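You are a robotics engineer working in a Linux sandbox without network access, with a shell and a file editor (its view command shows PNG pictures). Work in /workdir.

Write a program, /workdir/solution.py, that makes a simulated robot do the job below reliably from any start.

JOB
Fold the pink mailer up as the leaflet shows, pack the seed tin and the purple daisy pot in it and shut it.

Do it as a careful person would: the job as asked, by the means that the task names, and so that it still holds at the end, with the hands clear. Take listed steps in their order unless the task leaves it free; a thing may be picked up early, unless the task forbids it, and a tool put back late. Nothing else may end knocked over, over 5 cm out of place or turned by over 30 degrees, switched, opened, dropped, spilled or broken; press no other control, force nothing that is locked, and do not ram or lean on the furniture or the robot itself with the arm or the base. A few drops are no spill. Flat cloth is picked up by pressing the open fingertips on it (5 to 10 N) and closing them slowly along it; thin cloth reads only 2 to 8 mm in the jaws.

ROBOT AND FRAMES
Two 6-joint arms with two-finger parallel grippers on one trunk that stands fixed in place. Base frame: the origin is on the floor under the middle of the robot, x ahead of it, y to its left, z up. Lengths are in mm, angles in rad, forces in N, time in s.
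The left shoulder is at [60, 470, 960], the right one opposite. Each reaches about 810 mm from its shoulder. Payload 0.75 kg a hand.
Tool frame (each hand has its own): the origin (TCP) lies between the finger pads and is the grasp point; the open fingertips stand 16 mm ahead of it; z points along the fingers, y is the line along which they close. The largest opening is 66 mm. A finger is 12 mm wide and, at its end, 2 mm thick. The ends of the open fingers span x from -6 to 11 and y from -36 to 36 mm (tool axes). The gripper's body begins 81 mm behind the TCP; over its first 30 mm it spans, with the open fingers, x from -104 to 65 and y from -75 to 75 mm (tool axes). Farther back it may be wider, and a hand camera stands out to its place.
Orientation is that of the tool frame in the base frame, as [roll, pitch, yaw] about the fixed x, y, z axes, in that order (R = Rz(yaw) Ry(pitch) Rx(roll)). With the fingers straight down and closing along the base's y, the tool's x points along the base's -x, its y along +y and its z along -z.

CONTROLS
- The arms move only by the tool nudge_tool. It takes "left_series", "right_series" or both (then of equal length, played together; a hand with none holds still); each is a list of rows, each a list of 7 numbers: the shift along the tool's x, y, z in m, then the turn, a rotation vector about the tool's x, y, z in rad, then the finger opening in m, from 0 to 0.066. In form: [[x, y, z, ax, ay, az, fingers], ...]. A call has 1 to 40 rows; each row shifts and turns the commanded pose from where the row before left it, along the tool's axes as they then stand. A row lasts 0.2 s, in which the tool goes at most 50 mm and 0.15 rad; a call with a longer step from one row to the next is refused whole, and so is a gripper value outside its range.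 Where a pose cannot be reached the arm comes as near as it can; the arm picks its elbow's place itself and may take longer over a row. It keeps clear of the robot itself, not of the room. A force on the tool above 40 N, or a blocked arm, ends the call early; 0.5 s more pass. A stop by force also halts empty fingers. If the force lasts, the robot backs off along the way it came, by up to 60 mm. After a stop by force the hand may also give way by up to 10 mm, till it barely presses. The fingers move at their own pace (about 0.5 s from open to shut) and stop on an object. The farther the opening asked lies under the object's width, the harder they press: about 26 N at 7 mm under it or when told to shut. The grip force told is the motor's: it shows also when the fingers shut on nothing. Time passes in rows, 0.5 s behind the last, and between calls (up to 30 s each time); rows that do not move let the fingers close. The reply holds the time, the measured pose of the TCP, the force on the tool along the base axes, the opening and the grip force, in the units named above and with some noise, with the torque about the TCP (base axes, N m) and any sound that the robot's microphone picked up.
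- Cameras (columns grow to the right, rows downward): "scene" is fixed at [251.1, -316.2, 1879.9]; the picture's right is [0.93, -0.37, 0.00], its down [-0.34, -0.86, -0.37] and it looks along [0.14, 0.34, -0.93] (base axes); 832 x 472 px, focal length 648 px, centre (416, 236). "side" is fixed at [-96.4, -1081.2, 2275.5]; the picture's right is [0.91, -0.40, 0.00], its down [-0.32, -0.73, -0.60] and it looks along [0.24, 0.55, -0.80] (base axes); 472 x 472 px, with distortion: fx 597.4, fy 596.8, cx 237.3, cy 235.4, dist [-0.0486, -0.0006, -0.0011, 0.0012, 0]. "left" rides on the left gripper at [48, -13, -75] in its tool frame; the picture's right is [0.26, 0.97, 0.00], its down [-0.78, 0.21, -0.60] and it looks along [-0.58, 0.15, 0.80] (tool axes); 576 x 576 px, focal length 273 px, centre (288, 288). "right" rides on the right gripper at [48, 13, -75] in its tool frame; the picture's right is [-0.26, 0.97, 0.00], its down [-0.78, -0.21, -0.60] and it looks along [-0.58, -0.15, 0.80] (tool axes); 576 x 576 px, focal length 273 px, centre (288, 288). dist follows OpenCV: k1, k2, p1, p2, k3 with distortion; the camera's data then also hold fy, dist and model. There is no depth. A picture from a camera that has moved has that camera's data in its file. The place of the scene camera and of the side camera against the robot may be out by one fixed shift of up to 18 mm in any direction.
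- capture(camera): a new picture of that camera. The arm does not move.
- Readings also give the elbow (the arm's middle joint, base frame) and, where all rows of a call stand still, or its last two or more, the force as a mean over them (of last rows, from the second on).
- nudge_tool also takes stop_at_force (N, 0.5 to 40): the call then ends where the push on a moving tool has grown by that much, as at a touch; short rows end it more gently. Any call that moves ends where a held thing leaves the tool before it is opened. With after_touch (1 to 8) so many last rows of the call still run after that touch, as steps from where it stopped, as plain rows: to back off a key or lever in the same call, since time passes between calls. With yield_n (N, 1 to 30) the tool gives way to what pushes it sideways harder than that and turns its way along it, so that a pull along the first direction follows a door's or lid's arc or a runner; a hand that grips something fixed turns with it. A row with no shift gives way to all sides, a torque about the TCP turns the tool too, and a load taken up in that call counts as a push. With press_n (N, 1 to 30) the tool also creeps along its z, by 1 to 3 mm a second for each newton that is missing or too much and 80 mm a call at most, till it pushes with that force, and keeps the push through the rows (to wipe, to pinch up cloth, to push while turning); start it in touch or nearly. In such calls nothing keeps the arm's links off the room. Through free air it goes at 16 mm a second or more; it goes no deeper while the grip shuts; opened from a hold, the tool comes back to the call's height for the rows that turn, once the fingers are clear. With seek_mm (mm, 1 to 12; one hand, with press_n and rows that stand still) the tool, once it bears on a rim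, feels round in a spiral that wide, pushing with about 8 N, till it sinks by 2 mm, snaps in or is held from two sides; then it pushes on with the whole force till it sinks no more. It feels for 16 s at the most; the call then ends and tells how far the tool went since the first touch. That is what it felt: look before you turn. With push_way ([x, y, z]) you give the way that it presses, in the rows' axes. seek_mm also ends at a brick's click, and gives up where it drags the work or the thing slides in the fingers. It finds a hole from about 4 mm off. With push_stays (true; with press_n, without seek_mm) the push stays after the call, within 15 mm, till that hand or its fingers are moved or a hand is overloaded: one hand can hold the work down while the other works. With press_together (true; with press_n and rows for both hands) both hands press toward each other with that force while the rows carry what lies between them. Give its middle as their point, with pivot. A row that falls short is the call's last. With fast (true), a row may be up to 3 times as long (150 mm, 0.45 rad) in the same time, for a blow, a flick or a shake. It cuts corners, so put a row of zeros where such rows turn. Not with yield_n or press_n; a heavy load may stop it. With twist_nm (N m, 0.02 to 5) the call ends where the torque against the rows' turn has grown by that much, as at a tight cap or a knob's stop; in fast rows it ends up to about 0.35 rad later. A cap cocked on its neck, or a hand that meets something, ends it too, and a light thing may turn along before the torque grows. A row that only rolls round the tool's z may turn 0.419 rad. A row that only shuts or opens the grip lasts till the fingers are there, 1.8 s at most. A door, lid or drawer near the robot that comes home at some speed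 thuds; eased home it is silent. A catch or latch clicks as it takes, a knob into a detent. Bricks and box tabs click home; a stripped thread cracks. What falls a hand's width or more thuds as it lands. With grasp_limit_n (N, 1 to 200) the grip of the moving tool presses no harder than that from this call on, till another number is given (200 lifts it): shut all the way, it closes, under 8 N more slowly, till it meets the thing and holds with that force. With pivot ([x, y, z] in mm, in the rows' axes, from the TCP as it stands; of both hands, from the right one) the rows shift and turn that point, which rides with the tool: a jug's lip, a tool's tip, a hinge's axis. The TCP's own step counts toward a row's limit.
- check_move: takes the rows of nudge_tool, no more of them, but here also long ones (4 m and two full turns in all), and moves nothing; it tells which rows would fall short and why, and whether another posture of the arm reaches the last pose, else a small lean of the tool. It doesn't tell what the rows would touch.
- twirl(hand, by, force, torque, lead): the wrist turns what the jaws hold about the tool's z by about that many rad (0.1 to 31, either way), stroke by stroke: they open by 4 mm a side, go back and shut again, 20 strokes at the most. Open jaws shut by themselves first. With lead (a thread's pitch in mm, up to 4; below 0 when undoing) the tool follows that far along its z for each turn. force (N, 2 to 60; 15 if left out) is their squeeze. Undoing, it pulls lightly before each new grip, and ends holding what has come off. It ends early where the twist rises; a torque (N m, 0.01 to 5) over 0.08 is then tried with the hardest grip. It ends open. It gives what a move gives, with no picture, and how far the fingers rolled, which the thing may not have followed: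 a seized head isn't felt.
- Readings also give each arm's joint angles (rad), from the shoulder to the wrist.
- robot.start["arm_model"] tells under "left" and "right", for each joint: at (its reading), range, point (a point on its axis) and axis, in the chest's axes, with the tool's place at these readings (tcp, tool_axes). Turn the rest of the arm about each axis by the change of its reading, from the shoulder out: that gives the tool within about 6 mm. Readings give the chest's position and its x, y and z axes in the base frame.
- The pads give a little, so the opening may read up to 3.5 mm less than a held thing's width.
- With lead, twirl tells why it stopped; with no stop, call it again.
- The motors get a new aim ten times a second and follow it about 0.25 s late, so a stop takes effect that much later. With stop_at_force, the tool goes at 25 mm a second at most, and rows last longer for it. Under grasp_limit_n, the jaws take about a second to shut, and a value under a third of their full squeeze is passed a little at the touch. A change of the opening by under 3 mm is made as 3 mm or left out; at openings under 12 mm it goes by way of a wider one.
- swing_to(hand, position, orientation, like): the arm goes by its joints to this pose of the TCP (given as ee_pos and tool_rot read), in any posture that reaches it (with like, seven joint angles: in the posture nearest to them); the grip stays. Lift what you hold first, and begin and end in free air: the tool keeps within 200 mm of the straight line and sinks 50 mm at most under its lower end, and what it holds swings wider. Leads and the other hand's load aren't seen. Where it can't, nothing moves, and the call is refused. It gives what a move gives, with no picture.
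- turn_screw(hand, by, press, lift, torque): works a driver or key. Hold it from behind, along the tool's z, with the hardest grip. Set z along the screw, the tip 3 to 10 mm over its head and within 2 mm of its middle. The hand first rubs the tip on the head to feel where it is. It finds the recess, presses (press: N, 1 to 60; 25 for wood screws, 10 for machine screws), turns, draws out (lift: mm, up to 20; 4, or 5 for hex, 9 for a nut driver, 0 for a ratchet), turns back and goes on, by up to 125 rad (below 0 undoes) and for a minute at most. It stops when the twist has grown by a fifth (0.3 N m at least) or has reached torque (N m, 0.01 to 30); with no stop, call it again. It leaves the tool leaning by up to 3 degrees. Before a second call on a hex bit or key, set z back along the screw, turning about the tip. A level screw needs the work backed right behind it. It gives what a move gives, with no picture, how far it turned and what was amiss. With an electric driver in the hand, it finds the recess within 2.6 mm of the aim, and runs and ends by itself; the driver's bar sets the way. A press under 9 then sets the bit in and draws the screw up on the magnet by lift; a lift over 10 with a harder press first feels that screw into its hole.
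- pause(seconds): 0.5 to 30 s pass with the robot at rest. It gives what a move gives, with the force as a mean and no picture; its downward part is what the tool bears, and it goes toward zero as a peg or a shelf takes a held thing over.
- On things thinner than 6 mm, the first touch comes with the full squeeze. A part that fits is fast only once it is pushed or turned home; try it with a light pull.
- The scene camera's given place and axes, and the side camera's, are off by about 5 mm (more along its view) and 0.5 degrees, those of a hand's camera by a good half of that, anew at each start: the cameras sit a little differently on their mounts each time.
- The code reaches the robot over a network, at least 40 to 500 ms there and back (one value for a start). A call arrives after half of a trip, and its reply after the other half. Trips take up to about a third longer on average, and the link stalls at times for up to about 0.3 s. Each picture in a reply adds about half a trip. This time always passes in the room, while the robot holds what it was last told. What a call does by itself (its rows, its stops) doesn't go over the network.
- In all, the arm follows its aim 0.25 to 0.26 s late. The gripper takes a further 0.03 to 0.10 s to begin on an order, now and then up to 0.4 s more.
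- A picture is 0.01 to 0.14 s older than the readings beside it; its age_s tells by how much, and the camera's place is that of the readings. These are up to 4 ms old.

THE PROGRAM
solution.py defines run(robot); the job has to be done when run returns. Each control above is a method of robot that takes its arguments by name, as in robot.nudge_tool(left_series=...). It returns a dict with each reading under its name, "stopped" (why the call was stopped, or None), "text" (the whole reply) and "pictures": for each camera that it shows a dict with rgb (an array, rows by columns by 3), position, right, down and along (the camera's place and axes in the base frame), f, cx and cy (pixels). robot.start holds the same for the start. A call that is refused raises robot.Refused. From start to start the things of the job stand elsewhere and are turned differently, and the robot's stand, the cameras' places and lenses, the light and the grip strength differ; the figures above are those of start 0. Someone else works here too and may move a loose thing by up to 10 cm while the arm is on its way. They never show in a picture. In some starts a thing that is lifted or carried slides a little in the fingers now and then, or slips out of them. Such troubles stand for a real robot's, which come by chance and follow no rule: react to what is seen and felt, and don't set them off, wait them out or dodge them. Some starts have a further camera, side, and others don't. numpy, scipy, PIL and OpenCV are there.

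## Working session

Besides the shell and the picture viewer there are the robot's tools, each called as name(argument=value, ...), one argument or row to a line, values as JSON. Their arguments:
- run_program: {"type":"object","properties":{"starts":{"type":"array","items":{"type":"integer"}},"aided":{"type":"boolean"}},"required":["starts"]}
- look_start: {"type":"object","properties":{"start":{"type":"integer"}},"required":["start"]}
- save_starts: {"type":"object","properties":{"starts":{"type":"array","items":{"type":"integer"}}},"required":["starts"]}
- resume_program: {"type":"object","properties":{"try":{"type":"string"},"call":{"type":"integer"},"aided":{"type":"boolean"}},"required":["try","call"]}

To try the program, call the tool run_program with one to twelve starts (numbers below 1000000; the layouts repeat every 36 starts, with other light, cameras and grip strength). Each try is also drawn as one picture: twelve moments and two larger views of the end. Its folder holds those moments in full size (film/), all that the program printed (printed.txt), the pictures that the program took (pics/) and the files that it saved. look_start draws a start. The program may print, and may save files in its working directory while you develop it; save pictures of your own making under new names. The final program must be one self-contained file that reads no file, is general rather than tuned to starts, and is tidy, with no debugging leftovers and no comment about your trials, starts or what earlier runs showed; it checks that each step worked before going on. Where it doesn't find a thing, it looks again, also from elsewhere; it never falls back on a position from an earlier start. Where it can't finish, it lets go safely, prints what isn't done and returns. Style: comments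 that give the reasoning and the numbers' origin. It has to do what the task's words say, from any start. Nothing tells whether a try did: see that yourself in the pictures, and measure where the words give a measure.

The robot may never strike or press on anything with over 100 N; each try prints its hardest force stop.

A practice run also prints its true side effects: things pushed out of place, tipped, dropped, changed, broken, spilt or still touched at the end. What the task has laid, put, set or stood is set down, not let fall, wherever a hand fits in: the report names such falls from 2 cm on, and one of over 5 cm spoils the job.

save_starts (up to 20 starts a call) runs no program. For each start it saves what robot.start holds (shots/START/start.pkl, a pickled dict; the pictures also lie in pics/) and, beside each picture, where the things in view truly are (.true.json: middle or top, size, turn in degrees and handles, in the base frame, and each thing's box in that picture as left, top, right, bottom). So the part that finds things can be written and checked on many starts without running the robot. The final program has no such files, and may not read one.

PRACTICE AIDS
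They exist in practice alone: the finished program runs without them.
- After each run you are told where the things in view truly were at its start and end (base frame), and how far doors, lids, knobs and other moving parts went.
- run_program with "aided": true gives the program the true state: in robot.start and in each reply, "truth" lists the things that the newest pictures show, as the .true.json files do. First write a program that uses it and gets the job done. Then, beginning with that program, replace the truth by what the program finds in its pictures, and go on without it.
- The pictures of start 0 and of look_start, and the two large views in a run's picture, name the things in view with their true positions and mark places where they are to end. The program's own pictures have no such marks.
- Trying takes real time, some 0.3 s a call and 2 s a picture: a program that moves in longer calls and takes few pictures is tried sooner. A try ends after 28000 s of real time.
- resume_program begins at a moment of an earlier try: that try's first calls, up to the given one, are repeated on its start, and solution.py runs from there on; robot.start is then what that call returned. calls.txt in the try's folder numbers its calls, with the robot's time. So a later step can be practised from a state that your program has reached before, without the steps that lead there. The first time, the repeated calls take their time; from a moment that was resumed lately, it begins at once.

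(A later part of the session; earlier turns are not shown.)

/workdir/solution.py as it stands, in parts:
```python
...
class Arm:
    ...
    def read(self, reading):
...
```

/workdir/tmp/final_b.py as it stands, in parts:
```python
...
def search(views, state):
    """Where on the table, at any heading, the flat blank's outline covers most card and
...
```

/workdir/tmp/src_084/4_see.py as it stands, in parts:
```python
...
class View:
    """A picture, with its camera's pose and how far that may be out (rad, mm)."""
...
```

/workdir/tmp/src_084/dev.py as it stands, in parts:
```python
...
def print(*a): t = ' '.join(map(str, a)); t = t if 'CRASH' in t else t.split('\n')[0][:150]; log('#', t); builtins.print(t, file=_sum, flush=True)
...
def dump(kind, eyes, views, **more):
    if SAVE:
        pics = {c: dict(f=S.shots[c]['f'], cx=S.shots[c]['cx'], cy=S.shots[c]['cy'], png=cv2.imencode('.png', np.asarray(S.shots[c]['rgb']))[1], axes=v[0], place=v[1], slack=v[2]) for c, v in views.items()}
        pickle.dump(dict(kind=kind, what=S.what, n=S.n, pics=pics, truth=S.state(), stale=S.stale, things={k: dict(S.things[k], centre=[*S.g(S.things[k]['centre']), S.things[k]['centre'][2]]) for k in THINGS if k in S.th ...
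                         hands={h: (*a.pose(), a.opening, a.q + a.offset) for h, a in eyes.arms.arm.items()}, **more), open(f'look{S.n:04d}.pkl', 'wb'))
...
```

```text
truly, at the end (base frame, mm): pink mailer middle [381.0, 7.0, 741.0], turned -94.0 degrees; seed tin middle [376.0, -8.0, 752.0], turned 109.0 degrees; pink mailer inside top [385.0, 7.0, 743.0], turned -94.0 degrees; purple daisy pot middle [401.0, 35.0, 761.0], turned -178.0 degrees; pink mailer right wall top middle [376.0, -73.0, 806.0], turned to 92.9 degrees (shut 90.0, open 0.0); pink mailer left wall top middle [387.0, 87.0, 806.0], turned to 92.3 degrees (shut 90.0, open 0.0); pink mailer right outer wall middle [375.0, -76.0, 774.0], turned to 89.6 degrees (shut 90.0, open 0.0); pink mailer right back ear middle [405.0, -74.0, 772.0], turned to 89.5 degrees (shut 90.0, open 0.0); pink mailer left outer wall middle [387.0, 91.0, 774.0], turned to 89.6 degrees (shut 90.0, open 0.0); pink mailer right lid wing middle [378.0, -63.0, 780.0], turned to 92.8 degrees (shut 90.0, open 0.0); pink mailer right inner wall middle [376.0, -69.0, 774.0], turned to 86.5 degrees (shut 90.0, open 0.0); pink mailer left lid wing middle [387.0, 78.0, 780.0], turned to 92.5 degrees (shut 90.0, open 0.0); pink mailer left inner wall middle [386.0, 84.0, 774.0], turned to 87.0 degrees (shut 90.0, open 0.0); pink mailer left back ear middle [416.0, 85.0, 772.0], turned to 89.8 degrees (shut 90.0, open 0.0); pink mailer left front ear middle [356.0, 89.0, 773.0], turned to 89.7 degrees (shut 90.0, open 0.0); pink mailer right front ear middle [345.0, -70.0, 773.0], turned to 89.5 degrees (shut 90.0, open 0.0)
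truly, parts that move: pink mailer left back ear turns from 90 (shut) to 0 (open) degrees: 0 at the start, -20.8 to 172 on the way, 89.8 at the end; pink mailer back wall turns from 90 (shut) to 0 (open) degrees: -0 at the start, -0 to 151.3 on the way, 90.2 at the end; pink mailer left outer wall turns from 90 (shut) to 0 (open) degrees: -0 at the start, -0 to 90.6 on the way, 89.6 at the end; pink mailer left lid wing turns from 90 (shut) to 0 (open) degrees: 0 at the start, -3.4 to 172 on the way, 92.5 at the end; pink mailer lid turns from 90 (shut) to 0 (open) degrees: -0 at the start, -9.6 to 91.4 on the way, 91.3 at the end; pink mailer left wall top turns from 90 (shut) to 0 (open) degrees: 0 at the start, 0 to 94 on the way, 92.3 at the end; pink mailer left inner wall turns from 90 (shut) to 0 (open) degrees: 0 at the start, 0 to 109.5 on the way, 87 at the end; pink mailer right back ear turns from 90 (shut) to 0 (open) degrees: 0 at the start, -35.2 to 172 on the way, 89.5 at the end
The mailer is folded, packed and shut.

start 1075: the program ran to its end; ended at 1406 s after 652 calls; force stops 0; side effects: none; picture: runs/084_start1075/film.png
truly, at the start (base frame, mm): pink mailer middle [300.0, 106.0, 741.0], turned -92.0 degrees; seed tin middle [276.0, -232.0, 749.0], turned 161.0 degrees; pink mailer inside top [304.0, 106.0, 743.0], turned -92.0 degrees; purple daisy pot middle [466.0, -96.0, 758.0], turned -61.0 degrees; pink mailer left back ear middle [389.0, 206.0, 741.0], turned to 0.0 degrees (shut 90.0, open 0.0); pink mailer back wall middle [387.0, 103.0, 741.0], turned to -0.0 degrees (shut 90.0, open 0.0); pink mailer left outer wall middle [305.0, 222.0, 741.0], turned to -0.0 degrees (shut 90.0, open 0.0);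 pink mailer left lid wing middle [475.0, 195.0, 741.0], turned to 0.0 degrees (shut 90.0, open 0.0); pink mailer lid middle [472.0, 100.0, 741.0], turned to -0.0 degrees (shut 90.0, open 0.0); pink mailer left wall top middle [306.0, 258.0, 741.0], turned to 0.0 degrees (shut 90.0, open 0.0); pink mailer left inner wall middle [307.0, 293.0, 741.0], turned to 0.0 degrees (shut 90.0, open 0.0); pink mailer right back ear middle [381.0, -1.0, 741.0], turned to 0.0 degrees (shut 90.0, open 0.0); pink mailer left front ear middle [219.0, 213.0, 741.0], turned to -0.0 degrees (shut 90.0, open 0.0); pink mailer front wall middle [214.0, 109.0, 741.0], turned to 0.0 degrees (shut 90.0, open 0.0); pink mailer right lid wing middle [468.0, 4.0, 741.0], turned to 0.0 degrees (shut 90.0, open 0.0); pink mailer tuck flap middle [553.0, 97.0, 741.0], turned to -0.0 degrees (shut 90.0, open 0.0)
truly, at the end (base frame, mm): pink mailer middle [395.0, 17.0, 741.0], turned -91.0 degrees; seed tin middle [393.0, 1.0, 752.0], turned 148.0 degrees; pink mailer inside top [399.0, 17.0, 743.0], turned -91.0 degrees; purple daisy pot middle [413.0, 46.0, 761.0], turned -53.0 degrees; pink mailer right wall top middle [394.0, -63.0, 806.0], turned to 93.2 degrees (shut 90.0, open 0.0); pink mailer left wall top middle [396.0, 98.0, 806.0], turned to 93.2 degrees (shut 90.0, open 0.0); pink mailer right outer wall middle [394.0, -66.0, 774.0], turned to 89.6 degrees (shut 90.0, open 0.0); pink mailer left outer wall middle [396.0, 101.0, 774.0], turned to 89.6 degrees (shut 90.0, open 0.0); pink mailer right back ear middle [424.0, -63.0, 772.0], turned to 89.5 degrees (shut 90.0, open 0.0); pink mailer right lid wing middle [396.0, -53.0, 780.0], turned to 94.4 degrees (shut 90.0, open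 0.0); pink mailer right inner wall middle [394.0, -59.0, 774.0], turned to 86.1 degrees (shut 90.0, open 0.0); pink mailer left inner wall middle [396.0, 94.0, 774.0], turned to 86.1 degrees (shut 90.0, open 0.0); pink mailer left back ear middle [425.0, 97.0, 772.0], turned to 90.0 degrees (shut 90.0, open 0.0); pink mailer left lid wing middle [397.0, 86.0, 781.0], turned to 98.1 degrees (shut 90.0, open 0.0); pink mailer right front ear middle [364.0, -62.0, 773.0], turned to 89.9 degrees (shut 90.0, open 0.0); pink mailer left front ear middle [365.0, 98.0, 773.0], turned to 90.0 degrees (shut 90.0, open 0.0)
truly, parts that move: pink mailer left back ear turns from 90 (shut) to 0 (open) degrees: 0 at the start, -17.3 to 172 on the way, 90 at the end; pink mailer back wall turns from 90 (shut) to 0 (open) degrees: -0 at the start, -0 to 149.3 on the way, 90.2 at the end; pink mailer left outer wall turns from 90 (shut) to 0 (open) degrees: -0 at the start, -0.2 to 90.8 on the way, 89.6 at the end; pink mailer left lid wing turns from 90 (shut) to 0 (open) degrees: 0 at the start, -2.8 to 166.8 on the way, 98.1 at the end; pink mailer lid turns from 90 (shut) to 0 (open) degrees: -0 at the start, -9.4 to 91.5 on the way, 91.5 at the end; pink mailer left wall top turns from 90 (shut) to 0 (open) degrees: 0 at the start, 0 to 94.3 on the way, 93.2 at the end; pink mailer left inner wall turns from 90 (shut) to 0 (open) degrees: 0 at the start, 0 to 110.2 on the way, 86.1 at the end; pink mailer right back ear turns from 90 (shut) to 0 (open) degrees: 0 at the start, -28.3 to 172 on the way, 89.5 at the end
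The mailer is folded, packed and shut.
```

```bash
cd /workdir && md5sum solution.py && ls runs/084_start1069/pics | head -30 | tr '\n' ' '; ls runs/084_start1069/pics | wc -l; sed -n 1,265p src/4_see.py
```

```text
b7fb3d7e3e0d76744223ede2804e8b25  solution.py
000_left.json 000_left.png 000_right.json 000_right.png 000_scene.json 000_scene.png 000_side.json 000_side.png 007_scene.json 007_scene.png 009_left.json 009_left.png 012_left.json 012_left.png 015_left.json 015_left.png 018_left.json 018_left.png 022_left.json 022_left.png 025_left.json 025_left.png 029_right.json 029_right.png 031_right.json 031_right.png 035_right.json 035_right.png 037_right.json 037_right.png 164


# ---------------------------------------------------------------- seeing

NAMES = list(PANELS)
CREASES = NAMES[1:]
TABLE_COLOUR = vec(118, 140, 163)
CAMERA_ON_HAND = vec(48, -13, -75)
RIM_STEP = 4.0
# The angles at which each kind of crease can come to rest, and how a side wall's three
# creases do so together: flat, lifted, sprung open after its fold, and latched.
SWING = {'front': (0, 103), 'back': (0, 103), 'lid': (-24, 97), 'tuck': (-6, 115), 'outer': (0, 91),
         'ear': (-36, 121), 'wing': (-12, 115)}
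SIDE_WALL_SHAPES = ((0, 0, 0), (27, 10, 9), (46, 15, 10), (46, 45, 66), (90, 85, 94))


def rim_points():
    """Points along the rim of every panel, the outward direction there, and the panel."""
    rows = []
    for i, name in enumerate(NAMES):
        a = np.array(PANELS[name][3], float)
        b = np.roll(a, -1, 0)
        way = np.sign((a[:, 0] * b[:, 1] - a[:, 1] * b[:, 0]).sum())
        for p, q in zip(a, b):
            count, d = max(1, int(np.linalg.norm(q - p) / RIM_STEP)), unit(q - p)
            rows += [(*(p + (q - p) * (k + 0.5) / count), 0, way * d[1], -way * d[0], 0, i) for k in range(count)]
    rows = np.array(rows)
    return rows[:, :3], rows[:, 3:6], rows[:, 6].astype(int)


def panel_map():
    """Which panel lies at each half millimetre of the flat blank."""
    labels = np.full((1280, 1280), -1, np.int16)
    for i, name in enumerate(NAMES):
        cv2.fillPoly(labels, [np.round(np.array(PANELS[name][3]) * 16 + 5116).astype(np.int32)], i, shift=3)
    return labels


def hangs_on(name, crease):
    return name == crease or (name is not None and hangs_on(PANELS[name][0], crease))


RIM, RIM_OUT, RIM_PANEL = rim_points()
CORNERS = np.array([(*corner, face * CARD / 2) for name in NAMES for face in (1, -1) for corner in PANELS[name][3]])
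CORNER_PANEL = np.array([i for i, name in enumerate(NAMES) for _ in 2 * PANELS[name][3]])
PANEL_MAP = panel_map()
RIM_IS_CUT = PANEL_MAP[tuple((2 * (RIM + RIM_OUT)[:, 1::-1] + 640).astype(int).T)] < 0
HANGS_ON = np.array([[hangs_on(name, crease) for crease in CREASES] for name in NAMES])


class Shape:
    """The mailer in the base frame. Its state is x, y, heading and the creases' angles, in mm and degrees."""

    def __init__(self, state):
        self.state = state
        self.origin, self.axes = vec(*state[:2], TABLE), yawed(np.radians(state[2]))
        poses = panel_poses(dict(zip(CREASES, state[3:])))
        self.turns = self.axes @ np.array([poses[name][0] for name in NAMES])
        self.shifts = np.array([poses[name][1] for name in NAMES]) @ self.axes.T + self.origin

    def place(self, points, panels):
        return np.einsum('nij,nj->ni', self.turns[panels], points) + self.shifts[panels]

    def hit(self, place, rays):
        """The panel that each ray from this place meets first, or -1."""
        start = np.einsum('pji,pj->pi', self.turns, place - self.shifts).astype(np.float32)[:, :, None]
        way = self.turns.transpose(0, 2, 1).astype(np.float32) @ rays.T.astype(np.float32)
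        far = -start[:, 2] / (way[:, 2] + 1e-9)
        cell = np.clip(2 * (start[:, :2] + far[:, None] * way[:, :2]) + 640, 0, 1279).astype(np.int32)
        far[(far < 0) | (PANEL_MAP[cell[:, 1], cell[:, 0]] != np.arange(len(NAMES))[:, None])] = np.inf
        return np.where(far.min(0) < np.inf, far.argmin(0), -1)

    def rates(self, points, panels):
        """How points on these panels move with each number of the state."""
        pivots = np.array([self.turns[i] @ vec(*PANELS[name][1], 0) + self.shifts[i] for i, name in enumerate(NAMES) if i])
        axes = np.array([self.turns[i] @ vec(*PANELS[name][2], 0) for i, name in enumerate(NAMES) if i])
        folds = np.cross(axes, points[:, None] - pivots) * HANGS_ON[panels][:, :, None]
        turns = np.concatenate([np.cross(UP, points - self.origin)[:, None], folds], 1)
        return np.concatenate([np.tile(np.eye(3)[:2], (len(points), 1, 1)), np.radians(turns)], 1)


def sample(image, pixels):
    pixels = pixels.astype(np.float32)
    return cv2.remap(image, pixels[..., 0], pixels[..., 1], cv2.INTER_LINEAR, borderValue=0)


class View:
    """A picture, with its camera's pose and how far that may be out (rad, mm)."""

    def __init__(self, picture, axes, place, slack):
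        self.axes, self.place, self.slack = axes, place, slack
        self.f, self.centre = picture['f'], vec(picture['cx'], picture['cy']) - 0.5
        rgb = cv2.GaussianBlur(np.asarray(picture['rgb'], np.float32), (0, 0), 0.7)
        r, g, b = rgb.transpose(2, 0, 1)
        # The card's red exceeds its green by a quarter in full light and by nearly half in shade; glare bleaches it.
        least = np.minimum(r * np.interp(r, [30, 170, 230], [0.3, 0.14, 0.08]), 0.5 * (255 - g)) + 3
        self.card = ((r - g > least) & (g > 0.33 * r) & (r > 25) & (g - b < 0.25 * (r - g))).astype(np.float32)
        self.pink = (r + b) / 2 - g
        self.white = rgb.min(2) > 240       # overexposed, so of no known colour
        bluish = rgb[(b > r + 15) & (g > 70)]
        self.rgb = rgb * (TABLE_COLOUR / np.median(bluish, 0) if len(bluish) > 2000 else np.ones(3)).astype(np.float32)
        r, g, b = self.rgb.transpose(2, 0, 1)
        self.table = ((b - r > 0.07 * b + 2) & (g > r) & (g > 40)).astype(np.float32)
        # The room is brown and green. Grey may be a hand in front of the mailer, so it tells nothing.
        self.evidence = self.card - np.maximum(self.table, (g - b > 0.13 * g + 2) & (g > 30)) * (1 - self.card)
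        self.shade = np.log(g + 15)

    def project(self, points):
        seen = (points - self.place) @ self.axes
        return self.centre + self.f * seen[..., :2] / np.maximum(seen[..., 2:], 1)

    def rays(self, pixels):
        return np.c_[(pixels - self.centre) / self.f, np.ones(len(pixels))] @ self.axes.T

    def within(self, points, pixels):
        ahead = (points - self.place) @ self.axes[:, 2] > 30
        return ahead & (pixels > 3).all(-1) & (pixels < vec(*self.card.shape[::-1]) - 4).all(-1)

    def silhouette(self, shape):
        mask = np.zeros(self.card.shape, np.uint8)
        pixels = np.round(self.project(shape.place(CORNERS, CORNER_PANEL)) * 8).clip(-1e5, 1e5).astype(np.int32)
        for outline in np.split(pixels, np.flatnonzero(np.diff(CORNERS[:, 2])) + 1):
            cv2.fillPoly(mask, [outline], 1, shift=3)
        return mask

    def cover(self, shape):
        """The card that this shape would cover, less the background, in pixels."""
        mask = self.silhouette(shape)
        return cv2.mean(self.evidence, mask)[0] * cv2.countNonZero(mask)

    def misfit(self, shape):
        """The share of the shape that is seen as background, or as card that sticks out of it; and the share seen as card."""
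        mask = self.silhouette(shape)
        core, around = cv2.erode(mask, np.ones((5, 5))) > 0, cv2.dilate(mask, np.ones((7, 7))) > 0
        patches = cv2.connectedComponents(self.card.astype(np.uint8))[1]
        rays = self.rays(np.argwhere(np.isin(patches, patches[core & (self.card > 0)]) & ~around)[:, ::-1])
        # The leaflet's drawings are pink too.
        stray = ((self.place[2] - TABLE) * rays[:, 0] < (self.place[0] - LEAFLET) * rays[:, 2]).sum()
        return vec((self.evidence[core] < 0).sum() + stray, self.card[core].sum()) / (core.sum() + 1)

    def edges(self, shape, rims=slice(None)):
        """The rims of the panels' faces that this camera should see: their points, panels, pixels, outward
        directions and lengths in the picture, and the panel seen beyond each (-1 for none)."""
        panels = RIM_PANEL[rims]
        points, turns = shape.place(RIM[rims], panels), shape.turns[panels]
        out, face = np.einsum('nij,nj->ni', turns, RIM_OUT[rims]), turns[:, :, 2]
        middle = self.project(points)
        along = self.project(points + np.cross(face, out)) - middle
        length = np.linalg.norm(along, axis=1, keepdims=True) + 1e-9
        across = along[:, ::-1] * (1, -1) / length
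        across *= np.sign(((self.project(points + out) - middle) * across).sum(1, keepdims=True))
        points = points + CARD / 2 * face * np.sign(((self.place - points) * face).sum(1, keepdims=True))
        pixels = self.project(points)
        # A crease that is turned toward the camera shows no sharp rim.
        sharp = RIM_IS_CUT[rims] | ((out * (self.place - points)).sum(1) < 40)
        shown = sharp & self.within(points, pixels) & (shape.hit(self.place, self.rays(middle - 1.2 * across)) == panels)
        beyond = shape.hit(self.place, self.rays(middle[shown] + 3 * across[shown]))
        return points[shown], panels[shown], pixels[shown], across[shown], length[shown, 0], beyond

    def outline(self, shape, rims):
        """How well those of these rims that lie in front of other card fall on steps in brightness, in pixels."""
        _, panels, pixels, across, length, beyond = self.edges(shape, rims)
        inner = (beyond >= 0) & (np.linalg.norm(shape.turns[panels, :, 2] - shape.turns[beyond, :, 2], axis=1) > 0.4)
        if not inner.any():
            return 0
        line = pixels[inner, None] + across[inner, None] * vec(-3, -1.5, 1.5, 4.5)[:, None]
        shade, on_card = sample(self.shade, line), sample(self.card, line)[:, [0, 3]].min(1)
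        return RIM_STEP * length[inner] @ (on_card * (np.minimum(abs(shade[:, 2] - shade[:, 1]) / 0.25, 1) - 0.3))

    def match(self, shape, reach):
        """Rim points that have a step from card to background within `reach` pixels, and where that is."""
        points, panels, pixels, across, _, beyond = self.edges(shape)
        if not len(points):
            return points, panels, pixels, across
        steps = np.arange(-reach - 3, reach + 4.6, 0.5)
        line = pixels[:, None] + across[:, None] * steps[:, None]
        pink, evidence, steps = sample(self.pink, line), sample(self.evidence, line), steps[6:-9]
        fall = (pink[:, 4:-11] - pink[:, 8:-7]) * (evidence[:, :-15] > 0.5) * (evidence[:, 15:] < -0.5)
        best, rows = np.argmax(fall / (1 + (steps / reach) ** 2), 1), np.arange(len(fall))
        near = np.clip(best[:, None] + np.arange(-3, 4), 0, len(steps) - 1)
        weight = np.maximum(fall[rows[:, None], near], 0) ** 2 + 1e-6
        found = pixels + across * ((weight * steps[near]).sum(1) / weight.sum(1))[:, None]
        good = (beyond < 0) & (fall[rows, best] > 4)
        return points[good], panels[good], found[good], across[good]


def fit(views, state, spread, reaches):
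    """Moves the mailer's state and the views' cameras till the rims lie on the pictures'
    edges. `spread` tells how far each number of the state may be out. Returns the new
    state and the number of rim points that then fit to within a pixel."""
    spread = np.concatenate([spread] + [np.repeat(view.slack, 3) for view in views])
    moved, size, state = np.zeros(len(spread)), len(state), state.copy()
    for reach in reaches:
        shape, rows, misses = Shape(state), [], []
        for i, view in enumerate(views):
            points, panels, found, across = view.match(shape, reach)
            seen = (points - view.place) @ view.axes
            slope = view.f / seen[:, 2:] * np.c_[across, -(across * seen[:, :2]).sum(1) / seen[:, 2]] @ view.axes.T
            row = np.zeros((len(points), len(spread)))
            row[:, :size] = np.einsum('nkj,nj->nk', shape.rates(points, panels), slope)
            row[:, size + 6 * i:size + 6 * i + 6] = np.c_[np.cross(slope, points - view.place), -slope]
            rows.append(row * spread)
            misses.append(((view.project(points) - found) * across).sum(1))
        rows, misses, step = np.vstack(rows), np.concatenate(misses), np.zeros(len(spread))
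        for scale in (reach / 2, reach / 4, reach / 6):
            weight = 1 / (1 + ((misses + rows @ step) / max(scale, 0.5)) ** 2) ** 2 / max(scale, 1)
            step = -np.linalg.solve(rows.T @ (rows * weight[:, None]) + np.eye(len(spread)), rows.T @ (weight * misses) + moved)
        moved += step
        change = step * spread
        state += change[:size]
        for view, own in zip(views, change[size:].reshape(-1, 6)):
            view.axes, view.place = turn(own[:3]) @ view.axes, view.place + own[3:]
    return state, int((abs(misses + rows @ step) < 1).sum())


def climb(score, state, indices, step):
    """Pattern search in these numbers of the state, with steps halved down to 2 mm, or a degree."""
    best = score(state)
    while step >= 2:
        guesses = [state + sign * step / (1 if i < 2 else 2.5) * np.eye(len(state))[i] for i in indices for sign in (1, -1)]
        scores = [score(guess) for guess in guesses]
        if max(scores) > best:
            best, state = max(scores), guesses[np.argmax(scores)]
        else:
            step /= 2
    return state


def measure(views, expected, unsure, moved, locked):
    """The state that best explains the views. The mailer's place and the unsure creases are
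    searched for by the area that they cover; then all is fitted to the edges."""
    def cover(state):
        shape = Shape(state)
        return sum(view.cover(shape) for view in views)

    def score(state, i):
        shape, rims = Shape(state), HANGS_ON[RIM_PANEL, i - 3]
        # Of two states that look alike, the expected one wins.
        return sum(view.cover(shape) + 4 * view.outline(shape, rims) for view in views) - 1.5 * abs(state - expected)[3:].sum()

    def with_values(indices, values):
        guess = state.copy()
        guess[indices] = values
        return guess

    state = expected.copy()
    indices = [3 + i for i, name in enumerate(CREASES) if name in unsure and name not in locked and name.split()[-1] in SWING]
    if moved > 40:
        shifts = np.mgrid[-120:121:30, -120:121:30, -30:31:15].reshape(3, -1).T
        state = max((with_values([0, 1, 2], expected[:3] + shift) for shift in shifts), key=cover)
    for sweep in range(3 if moved > 40 else 2 if indices else 1):
        state = climb(cover, state, (0, 1, 2), 4 if sweep or moved < 10 else 16)
        for i in indices:
            name, guesses = CREASES[i - 3], [state]
            if name.endswith('outer'):
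                guesses += [with_values([i, i + 1, i + 2], shape) for shape in SIDE_WALL_SHAPES]
                state = max(guesses, key=lambda guess: score(guess, i))
            if sweep < 1 + (moved > 40):
                guesses = [state] + [with_values(i, angle) for angle in np.arange(*SWING[name.split()[-1]], 6.0)]
                state = max(guesses, key=lambda guess: score(guess, i))
            state = climb(lambda guess: score(guess, i), state, [i], 8)
    spread = np.r_[5, 5, 2, [0.3 if name in locked else 5 if name in unsure else 2 for name in CREASES]]
    return fit(views, state, spread, (8, 6, 4, 3, 2))[0]
```

```bash
cd /workdir && sed -n 266,400p src/4_see.py; python3 - <<'EOF'
import cv2,numpy as np,glob
P='runs/084_start1069/pics/'
L=[f for f in sorted(glob.glob(P+'*_left.png'))][1:7]; R=sorted(glob.glob(P+'*_right.png'))[1:7]
row=lambda F:np.hstack([cv2.resize(cv2.imread(f),(256,256),interpolation=cv2.INTER_AREA) for f in F])
cv2.imwrite('tmp/m1069.png',np.vstack([row(L),row(R)])); print([f[-13:] for f in L+R])
EOF
```

```text
CELL = 4.0
MAP = np.mgrid[60:900:CELL, -520:620:CELL].transpose(1, 2, 0)


def from_above(view, image, height=0.0):
    """What a view shows of a level plane over the table, cell by cell."""
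    points = np.dstack([MAP, np.full(MAP.shape[:2], TABLE + height)])
    pixels = view.project(points)
    return sample(image, np.where(view.within(points, pixels)[..., None], pixels, -9))


def search(views, state):
    """Where on the table, at any heading, the flat blank's outline covers most card and
    least table. Returns that state and the share of the outline that was seen as card."""
    evidence = sum(from_above(view, view.card - view.table) for view in views).clip(-1, 1)
    best = (-np.inf, state)
    for heading in range(-180, 180, 3):
        stencil = np.zeros((151, 151), np.float32)
        for _, _, _, outline in PANELS.values():
            corners = np.array(outline) @ yawed(np.radians(heading))[:2, :2].T / CELL + 75
            cv2.fillPoly(stencil, [np.round(corners[:, ::-1] * 8).astype(np.int32)], 1, shift=3)
        score = cv2.filter2D(evidence, -1, stencil / stencil.sum(), borderType=cv2.BORDER_CONSTANT)
        if score.max() > best[0]:
            best = (score.max(), np.r_[MAP[np.unravel_index(score.argmax(), score.shape)], heading, state[3:]])
    return best[1], best[0]


def thing_colours(view):
    """Where a view shows terracotta, something pale, and the pot's purple."""
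    r, g, b = view.rgb.transpose(2, 0, 1)
    return np.array([(r - g > 0.22 * r + 2) & (g - b > 0.02 * r),
                     (g > 70) & (abs(r - g - 0.07 * r) < 0.13 * r) & (b < 1.06 * r) & (b - g < 0.05 * g) | view.white,
                     (b > 1.35 * g + 5) & (r > 1.1 * g) & (b > 0.95 * r)], np.float32)


def find_disc(view, radius, height, hollow, where):
    """Both things show from above as a pale round rim: the pot round its terracotta inside, the tin as a
    full disc. Returns the best such place among the cells `where`, and the share of its rim that is a step in brightness."""
    filling, distance = thing_colours(view)[0 if hollow else 1], CELL * np.hypot(*np.mgrid[-10:11, -10:11])
    inside, around = (cv2.filter2D(from_above(view, filling, height), -1, zone / zone.sum())
                      for zone in (distance < radius - 6, abs(distance - radius - 9) < 5))
    # At a grazing angle, anything on the far wall can look round.
    steep = np.linalg.norm(MAP - view.place[:2], axis=2) < 1.5 * (view.place[2] - TABLE - height)
    promise = (inside - around) * (inside > 0.5) * steep * where
    ring, best = np.array([(cos(a), sin(a), 0) for a in range(0, 360, 10)]), (None, 0)
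    # The rim stands out best from the pink card in green, and from the blue table in red.
    shades = (view.shade, np.log(view.rgb[..., 0] + 15))
    # Flecks and glare on the table are pale too, so several places are tried.
    for _ in range(6):
        if promise.max() < 0.2:
            break
        place = MAP[np.unravel_index(promise.argmax(), promise.shape)]
        promise[np.linalg.norm(MAP - place, axis=2) < 20] = 0
        centres = vec(*place, TABLE + height) + np.mgrid[-12:13, -12:13, :1].reshape(3, -1).T
        radii = (0.55 * radius, radius - 3.5, radius - 1.8, radius + 2.2)
        middle, *rim, outside = (view.project(centres[:, None] + ring * r) for r in radii)
        step = np.max([sample(shade, inner) - sample(shade, outside) for shade in shades for inner in rim], 0)
        share = np.tanh(step / 0.15).mean(1) * (sample(filling, middle).mean(1) > 0.6)
        if share.max() > best[1]:
            best = (centres[share > share.max() - 0.03, :2].mean(0), share.max())
    return best


def find_lying_pot(view):
    """The place and the heading (from mouth to foot) at which the pot on its side best covers its
    colours, and the share that it covers. It rests on collar and foot, so it slopes by 13 degrees."""
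    clay, pale, purple = thing_colours(view)
    seeds = cv2.blur(from_above(view, purple, 25), (7, 7))
    if seeds.max() < 0.1:
        return None, None, 0
    seed = MAP[np.unravel_index(seeds.argmax(), seeds.shape)]
    centres = vec(*seed, TABLE + 18.5) + np.mgrid[-24:25:2, -24:25:2, :1].reshape(3, -1).T
    ring, best = np.array([(cos(a), sin(a), 0) for a in range(0, 360, 20)]), (None, None, 0)
    # Rings on mouth, collar and body (with its pale daisies): how far toward the foot, radius, width, normals, colours.
    rings = [(-18, 6, 8, -UP, clay), (-18, 14, 7, -UP, clay), *[(z, 21, 4.5, ring, pale) for z in (-16, -11)],
             *[(z, 17.3 - z / 7, 6, ring, purple + 0.5 * pale) for z in (-5, 1, 7, 13)]]
    for heading in range(-180, 180, 6):
        axes, covered, area = pointing(heading, 13), 0, 0
        sight = unit(view.place - centres.mean(0)) @ axes
        for z, radius, width, normals, colours in rings:
            shown = radius * width * np.maximum(normals @ sight, 0) * np.ones(len(ring))
            covered = covered + sample(colours, view.project(centres[:, None] + (radius * ring + z * UP) @ axes.T)) @ shown
            area += shown.sum()
        if covered.max() / area > best[2]:
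            best = (centres[covered.argmax(), :2], heading, covered.max() / area)
    return best


def given_pose(picture):
    u, _, vt = np.linalg.svd(np.column_stack([picture['right'], picture['down'], picture['along']]))
    return u @ vt, np.array(picture['position'], float)


def camera_pose(tool, on_tool, mount):
    p, R = tool
    return R @ turn(mount[:3]) @ on_tool[0], p + R @ (on_tool[1] + mount[3:])


class Eyes:
    """The cameras, their calibration, and what they have shown of the mailer."""

    def __init__(self, robot, arms):
        self.robot, self.arms = robot, arms
        self.mount = {hand: np.zeros(6) for hand in SIDE}
        self.scene = None               # the scene camera's pose, once it has been set by the blank
        self.overview = self.bare = None
        self.angles = dict.fromkeys(CREASES, 0.0)
        self.locked = set()             # creases that a latched side wall holds
        self.views, self.sightings, self.touches = [], [], []

    def state(self):
        axes = self.arms.axes
        return vec(*self.arms.origin[:2], np.degrees(np.arctan2(axes[1, 0], axes[0, 0])), *self.angles.values())

    def believe(self, state):
        self.arms.reframe(vec(*state[:2], TABLE), yawed(np.radians(state[2])))
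        self.angles.update(zip(CREASES, state[3:]))

    def shoot(self, camera):
        return self.robot.capture(camera=camera)['pictures'][camera]

    def on_tool(self, hand, picture):
        (axes, place), (p, R) = given_pose(picture), self.arms.arm[hand].measured
        return R.T @ axes, R.T @ (place - p)

    def view(self, camera):
        picture = self.shoot(camera)
        if camera == 'scene':
            return View(picture, *(self.scene or given_pose(picture)), (0.0003, 0.3))
        pose = camera_pose(self.arms.arm[camera].pose(), self.on_tool(camera, picture), self.mount[camera])
        return View(picture, *pose, (0.004, 1.0))

    def look(self, hands, unsure, moved):
        """Measures the mailer. If it is not as expected, everything about it is searched for. Returns whether it was found."""
        views = self.views = [self.view(camera) for camera in ('scene', *hands)]
['/009_left.png', '/012_left.png', '/015_left.png', '/018_left.png', '/022_left.png', '/025_left.png', '029_right.png', '031_right.png', '035_right.png', '037_right.png', '040_right.png', '042_right.png']
```

View /workdir/tmp/m1069.png

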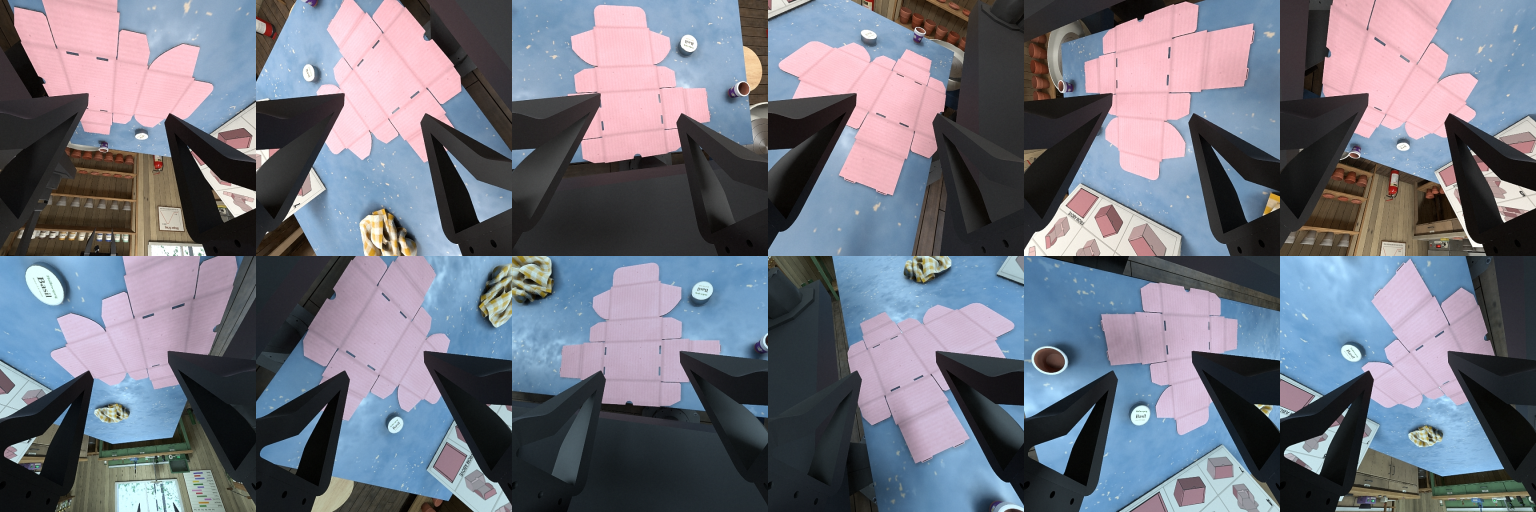

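```bash
cd /workdir && sed -n 400,500p src/4_see.py; python3 - <<'EOF'
import cv2,numpy as np,glob
exec(open('solution.py').read())
P='runs/084_start1069/pics/'
for f in sorted(glob.glob(P+'*_right.png'))[1:7]+sorted(glob.glob(P+'*_left.png'))[1:3]+sorted(glob.glob(P+'*_scene.png'))[1:2]:
    im=cv2.imread(f)[...,::-1]; v=View(dict(rgb=im,f=273,cx=288,cy=288),None,None,None)
    rgb=cv2.GaussianBlur(im.astype(np.float32),(0,0),.7); r,g,b=rgb.transpose(2,0,1)
    R,G,B=v.rgb.transpose(2,0,1); loose=(R-G>.1*R)&(B>G)&(G>80)
    print(f[-13:],'card px',int(v.card.sum()),'loose',loose.sum(),'raw',np.median(rgb[loose],0).round(),'table',np.median(rgb[(b>r+15)&(g>70)],0).round(),np.median(rgb[(b>r+15)&(g>70)&(g>r)],0).round(),'balanced',np.median(v.rgb[loose],0).round())
EOF
```

```text
        views = self.views = [self.view(camera) for camera in ('scene', *hands)]
        for doubts in ((unsure, moved), (CREASES, 100)):
            state = measure(views, self.state(), *doubts, self.locked)
            wrong, seen = np.array([view.misfit(Shape(state)) for view in views]).T
            if wrong.max() < 0.08 and seen.max() > 0.3:
                self.believe(state)
                return True
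        return False

    def find_thing(self, name, views=None):
        """Where a thing stands, if these views, or new ones by the right hand and the scene camera, show it well.
        Flecks and glare on the table reach a share of 0.75. In the box there is nothing else, and less of the rim shows."""
        diameter, height = THINGS[name][:2]
        on_table = cv2.blur(self.bare.astype(np.float32), (33, 33)) > 0.45      # mostly table for 65 mm around
        in_reach = np.linalg.norm(MAP - shoulder(RIGHT)[:2], axis=2) < 810
        for view in views or map(self.view, (RIGHT, 'scene')):
            place, share = find_disc(view, diameter / 2, height, name == POT, on_table & in_reach)
            if share > 0.84 or share > 0.6 and self.in_box(place):
                return place

    def find_fallen_pot(self):
        """The place and heading of the pot if the right hand sees it lying. Standing, it reaches a share of 0.55."""
        place, heading, share = find_lying_pot(self.view(RIGHT))
        return (place, heading) if share > 0.65 else None

    def in_box(self, place):
        return (abs(self.arms.from_base(vec(*place, TABLE), np.eye(3))[0][:2]) < (45, 65)).all()

    def sight(self, hand):
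        """Finds the hand's camera against the flat blank, for the calibration."""
        picture, arm, state = self.shoot(hand), self.arms.arm[hand], self.state()
        on_tool = self.on_tool(hand, picture)
        view = View(picture, *camera_pose(arm.pose(), on_tool, self.mount[hand]), (0.1, 25))
        count = fit([view], state, np.zeros(len(state)), (50, 40, 30, 20, 12, 8, 5, 3, 2, 2))[1]
        if count >= 100:
            self.sightings.append((hand, arm.q, on_tool, self.arms.from_base(view.place, view.axes), view))
            self.calibrate()
        return count >= 100

    def calibrate(self):
        """The joints read some degrees off, and the shoulders and the hands' cameras sit some millimetres off,
        the same all through a start. These errors and the blank's place are what best explains all sightings and touches."""
        state = self.state()
        spread = np.r_[30, 30, 3, np.tile(np.r_[[0.02] * 3, [0.06] * 3, 4, 3, 1.5, 0.005, 0.005, [0.005] * 3, [2.5] * 3], 2)]

        def parts(change):
            return {hand: (own[:6], seat_of(hand, own[6:11]), own[11:]) for hand, own in zip(SIDE, change[3:].reshape(2, -1))}

        def misses(x):
            change, errors, out = x * spread, parts(x * spread), [x]
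            origin, axes = vec(*(state[:2] + change[:2]), TABLE), yawed(np.radians(state[2] + change[2]))
            for hand, q, on_tool, (place, seen), _ in self.sightings:
                offset, seat, mount = errors[hand]
                tool = seated(hand, q + offset, seat)
                R, c = camera_pose(tool, on_tool, mount)
                error, ahead = axes @ seen @ R.T, 90 * tool[1][:, 2]
                out += [(origin + axes @ place + error @ ahead - c - ahead) / 0.7, turn_of(error) / 0.004]
            for hand, q in self.touches:
                p, R = seated(hand, q + errors[hand][0], errors[hand][1])
                out.append([((p + R @ HEEL)[2] - TABLE - ON_CARD) / 0.4])
            return np.concatenate(out)

        change = least_squares(misses, np.zeros(len(spread)), loss='soft_l1', f_scale=2).x * spread
        for hand, (offset, seat, mount) in parts(change).items():
            self.arms.arm[hand].recalibrate(offset, seat)
            self.mount[hand] = mount
        state[:3] += change[:3]
        scene = self.scene and self.arms.from_base(*self.scene[::-1])
        self.believe(state)
        self.scene = scene and self.arms.to_base(*scene)[::-1]

    def find_blank(self):
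        """The scene camera alone places the blank better than the hands' do before their calibration."""
        flat = np.zeros(3 + len(CREASES))
        self.overview = self.view('scene')
        state, share = search([self.overview], flat)
        if share < 0.55:
            state, share = search([self.view(hand) for hand in SIDE], flat)
        if share >= 0.55:
            self.believe(state)
        return share >= 0.55

    def finish_survey(self):
        """Sets the scene camera by the blank and maps where the table is bare."""
        if min(sum(sighting[0] == hand for sighting in self.sightings) for hand in SIDE) < 3:
            raise Trouble('the hands had too few good views of the blank')
        scene, state = self.view('scene'), self.state()
        scene.slack = (0.01, 12)
        before, after = (search([view], state)[0] for view in (self.overview, scene))
        if np.linalg.norm((after - before)[:3]) > 9:
            raise Trouble('the blank has been moved')
        fit([scene], state, 0 * state, (20, 14, 10, 6, 4, 3, 2, 2))
        self.scene = (scene.axes, scene.place)
        views = [scene]
        for _, _, _, (place, axes), view in self.sightings:
            view.place, view.axes = self.arms.to_base(place, axes)
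            views.append(view)
        votes = sum(from_above(view, 2 * view.table + np.minimum(view.evidence, 0)) for view in views)
        self.bare = (votes > 0.5) | (from_above(scene, scene.silhouette(Shape(state)).astype(np.float32)) > 0)

    def room(self, things):
029_right.png card px 3243 loose 79060 raw [199. 175. 198.] table [121. 168. 209.] [120. 167. 209.] balanced [195. 146. 154.]
031_right.png card px 2721 loose 81116 raw [191. 170. 191.] table [110. 154. 193.] [110. 154. 193.] balanced [205. 155. 162.]
035_right.png card px 2 loose 62497 raw [194. 174. 197.] table [107. 150. 188.] [107. 150. 188.] balanced [214. 163. 171.]
037_right.png card px 0 loose 70912 raw [202. 182. 205.] table [109. 154. 193.] [109. 154. 193.] balanced [219. 165. 173.]
040_right.png card px 8998 loose 62248 raw [201. 178. 201.] table [107. 154. 191.] [107. 154. 191.] balanced [222. 161. 171.]
042_right.png card px 5814 loose 58911 raw [215. 193. 218.] table [129. 175. 215.] [129. 175. 215.] balanced [196. 154. 165.]
/009_left.png card px 83860 loose 81833 raw [250. 192. 201.] table [140. 167. 195.] [140. 167. 195.] balanced [211. 161. 168.]
/012_left.png card px 74462 loose 73897 raw [254. 207. 217.] table [144. 175. 204.] [144. 175. 204.] balanced [209. 166. 174.]
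007_scene.png card px 27880 loose 25918 raw [238. 182. 190.] table [141. 165. 189.] [141. 165. 189.] balanced [199. 155. 163.]
```

```bash
cd /workdir && cat > tmp/cast.py <<'EOF'
import cv2,numpy as np,glob,re,pickle
seen={}
for d in sorted(glob.glob('runs/0*_start*')):
    n=int(re.search(r'start(\d+)',d)[1])
    if len(glob.glob(d+'/pics/*_right.png'))>8 and glob.glob(d+'/pics/00[1-9]_scene.png')+glob.glob(d+'/pics/01?_scene.png'): seen[n]=d
rows=[]
for n,d in seen.items():
    for c in ('left','right','scene'):
        F=sorted(glob.glob(d+f'/pics/*_{c}.png')); F=F[1:7] if c!='scene' else F[1:2]; T=[];C=[]
        for f in F:
            rgb=cv2.GaussianBlur(cv2.imread(f)[...,::-1].astype(np.float32),(0,0),.7); r,g,b=rgb.transpose(2,0,1)
            m=(b>r+15)&(g>70)
            if m.sum()<2000: continue
            t=np.median(rgb[m],0); B=rgb*(np.array([118,140,163])/t); R,G,Bl=B.transpose(2,0,1); k=(R-G>.07*R)&(Bl>G)&(G>90)
            if k.sum()<2000: continue
            T.append(t); C.append(np.median(rgb[k],0))
        if T: rows.append((n,c,np.array(T),np.array(C)))
pickle.dump((seen,rows),open('tmp/cast.pkl','wb'))
print(len(seen),len(rows))
A=np.array([[*np.median(T[:,[0,2]]/T[:,[1]],0),np.median(T[:,1]),np.median(1-C[:,1]/C[:,0]),np.median(C[:,0]),np.ptp(T[:,0]/T[:,1])] for n,c,T,C in rows])
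np.set_printoptions(precision=3,suppress=True,linewidth=200)
print('pct  t r/g, t b/g, t g, card 1-g/r, card r, ptp'); print(np.percentile(A,[0,1,5,25,50,75,95,99,100],axis=0))
for i in np.argsort(A[:,0])[:8]: print(rows[i][:2],A[i])
for i in np.argsort(A[:,3])[:8]: print(' low',rows[i][:2],A[i])
EOF
python3 tmp/cast.py; ls dev tmp/*.py | tr '\n' ' ' | cut -c1-1500
```

```text
79 237
pct  t r/g, t b/g, t g, card 1-g/r, card r, ptp
[[  0.715   1.085  92.169   0.106 138.65    0.   ]
 [  0.767   1.093 108.924   0.163 172.627   0.   ]
 [  0.782   1.113 118.908   0.195 190.444   0.   ]
 [  0.81    1.143 131.393   0.224 207.016   0.   ]
 [  0.828   1.169 140.694   0.244 219.358   0.021]
 [  0.853   1.19  153.244   0.26  235.508   0.031]
 [  0.873   1.24  170.634   0.281 253.124   0.043]
 [  0.887   1.258 178.9     0.295 254.26    0.05 ]
 [  0.916   1.275 206.999   0.332 254.673   0.054]]
(1069, 'right') [  0.715   1.252 154.131   0.106 200.06    0.045]
(1017, 'left') [  0.763   1.23  140.694   0.208 219.976   0.013]
(1026, 'left') [  0.765   1.267  92.169   0.224 138.65    0.018]
(1057, 'left') [  0.771   1.218 148.604   0.201 228.063   0.023]
(50, 'right') [  0.771   1.254 138.627   0.203 207.815   0.038]
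(1008, 'left') [  0.773   1.224 133.133   0.219 195.52    0.024]
(1017, 'right') [  0.773   1.207 163.572   0.206 243.862   0.028]
(21, 'left') [  0.778   1.202 120.683   0.223 183.679   0.028]
 low (1069, 'right') [  0.715   1.252 154.131   0.106 200.06    0.045]
 low (127, 'left') [  0.856   1.135 175.928   0.138 254.673   0.025]
 low (100, 'left') [  0.79    1.246 163.787   0.163 231.465   0.019]
 low (1063, 'right') [  0.836   1.153 206.999   0.164 253.897   0.02 ]
 low (1072, 'right') [  0.819   1.182 174.209   0.172 245.935   0.013]
 low (101, 'left') [  0.816   1.19  172.596   0.176 253.96    0.013]
 low (1051, 'scene') [  0.814   1.19  163.985   0.178 229.016   0.   ]
 low (1066, 'right') [  0.805   1.212 158.274   0.178 225.463   0.027]
tmp/ba.py tmp/bf.py tmp/cast.py tmp/chk.py tmp/col.py tmp/col2.py tmp/dbg.py tmp/e17a.py tmp/e17b.py tmp/e17c.py tmp/ed.py tmp/exp_forcefetch.py tmp/exp_pot.py tmp/exp_resume.py tmp/final_a.py tmp/final_b.py tmp/fr.py tmp/fr2.py tmp/g.py tmp/hash.py tmp/hftest.py tmp/hftest2.py tmp/hull.py tmp/kc.py tmp/kc2.py tmp/lay.py tmp/lie.py tmp/m.py tmp/maps.py tmp/mv.py tmp/packmap.py tmp/packmap2.py tmp/packtest.py tmp/pip.py tmp/pk.py tmp/reach.py tmp/rect.py tmp/s1.py tmp/s2.py tmp/s3.py tmp/s4.py tmp/st.py tmp/sw.py tmp/t.py tmp/t1.py tmp/t2.py tmp/t_search.py tmp/th.py tmp/th2.py tmp/th3.py tmp/th4.py tmp/th5.py tmp/th6.py tmp/th7.py tmp/v.py  dev: a_kin.py a_model.py b_arm.py bot1.py bot2.py c_steps.py card0.py chk.sh e1.py e10.py e11.py e12.py e13.py e14.py e15.py e16.py e17.py e18.py e19.py e2.py e20.py e21.py e22.py e23.py e24.py e25.py e26.py e27.py e28.py e29.py e3.py e30.py e31.py e32.py e33.py e34.py e35.py e4.py e5.py e6.py e7.py e8.py e9.py end.py fake.py kin0.py last.sh lib0.py lib1.py mk.sh mont.py qs.py srch.py viz.py z_dev.py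 
```

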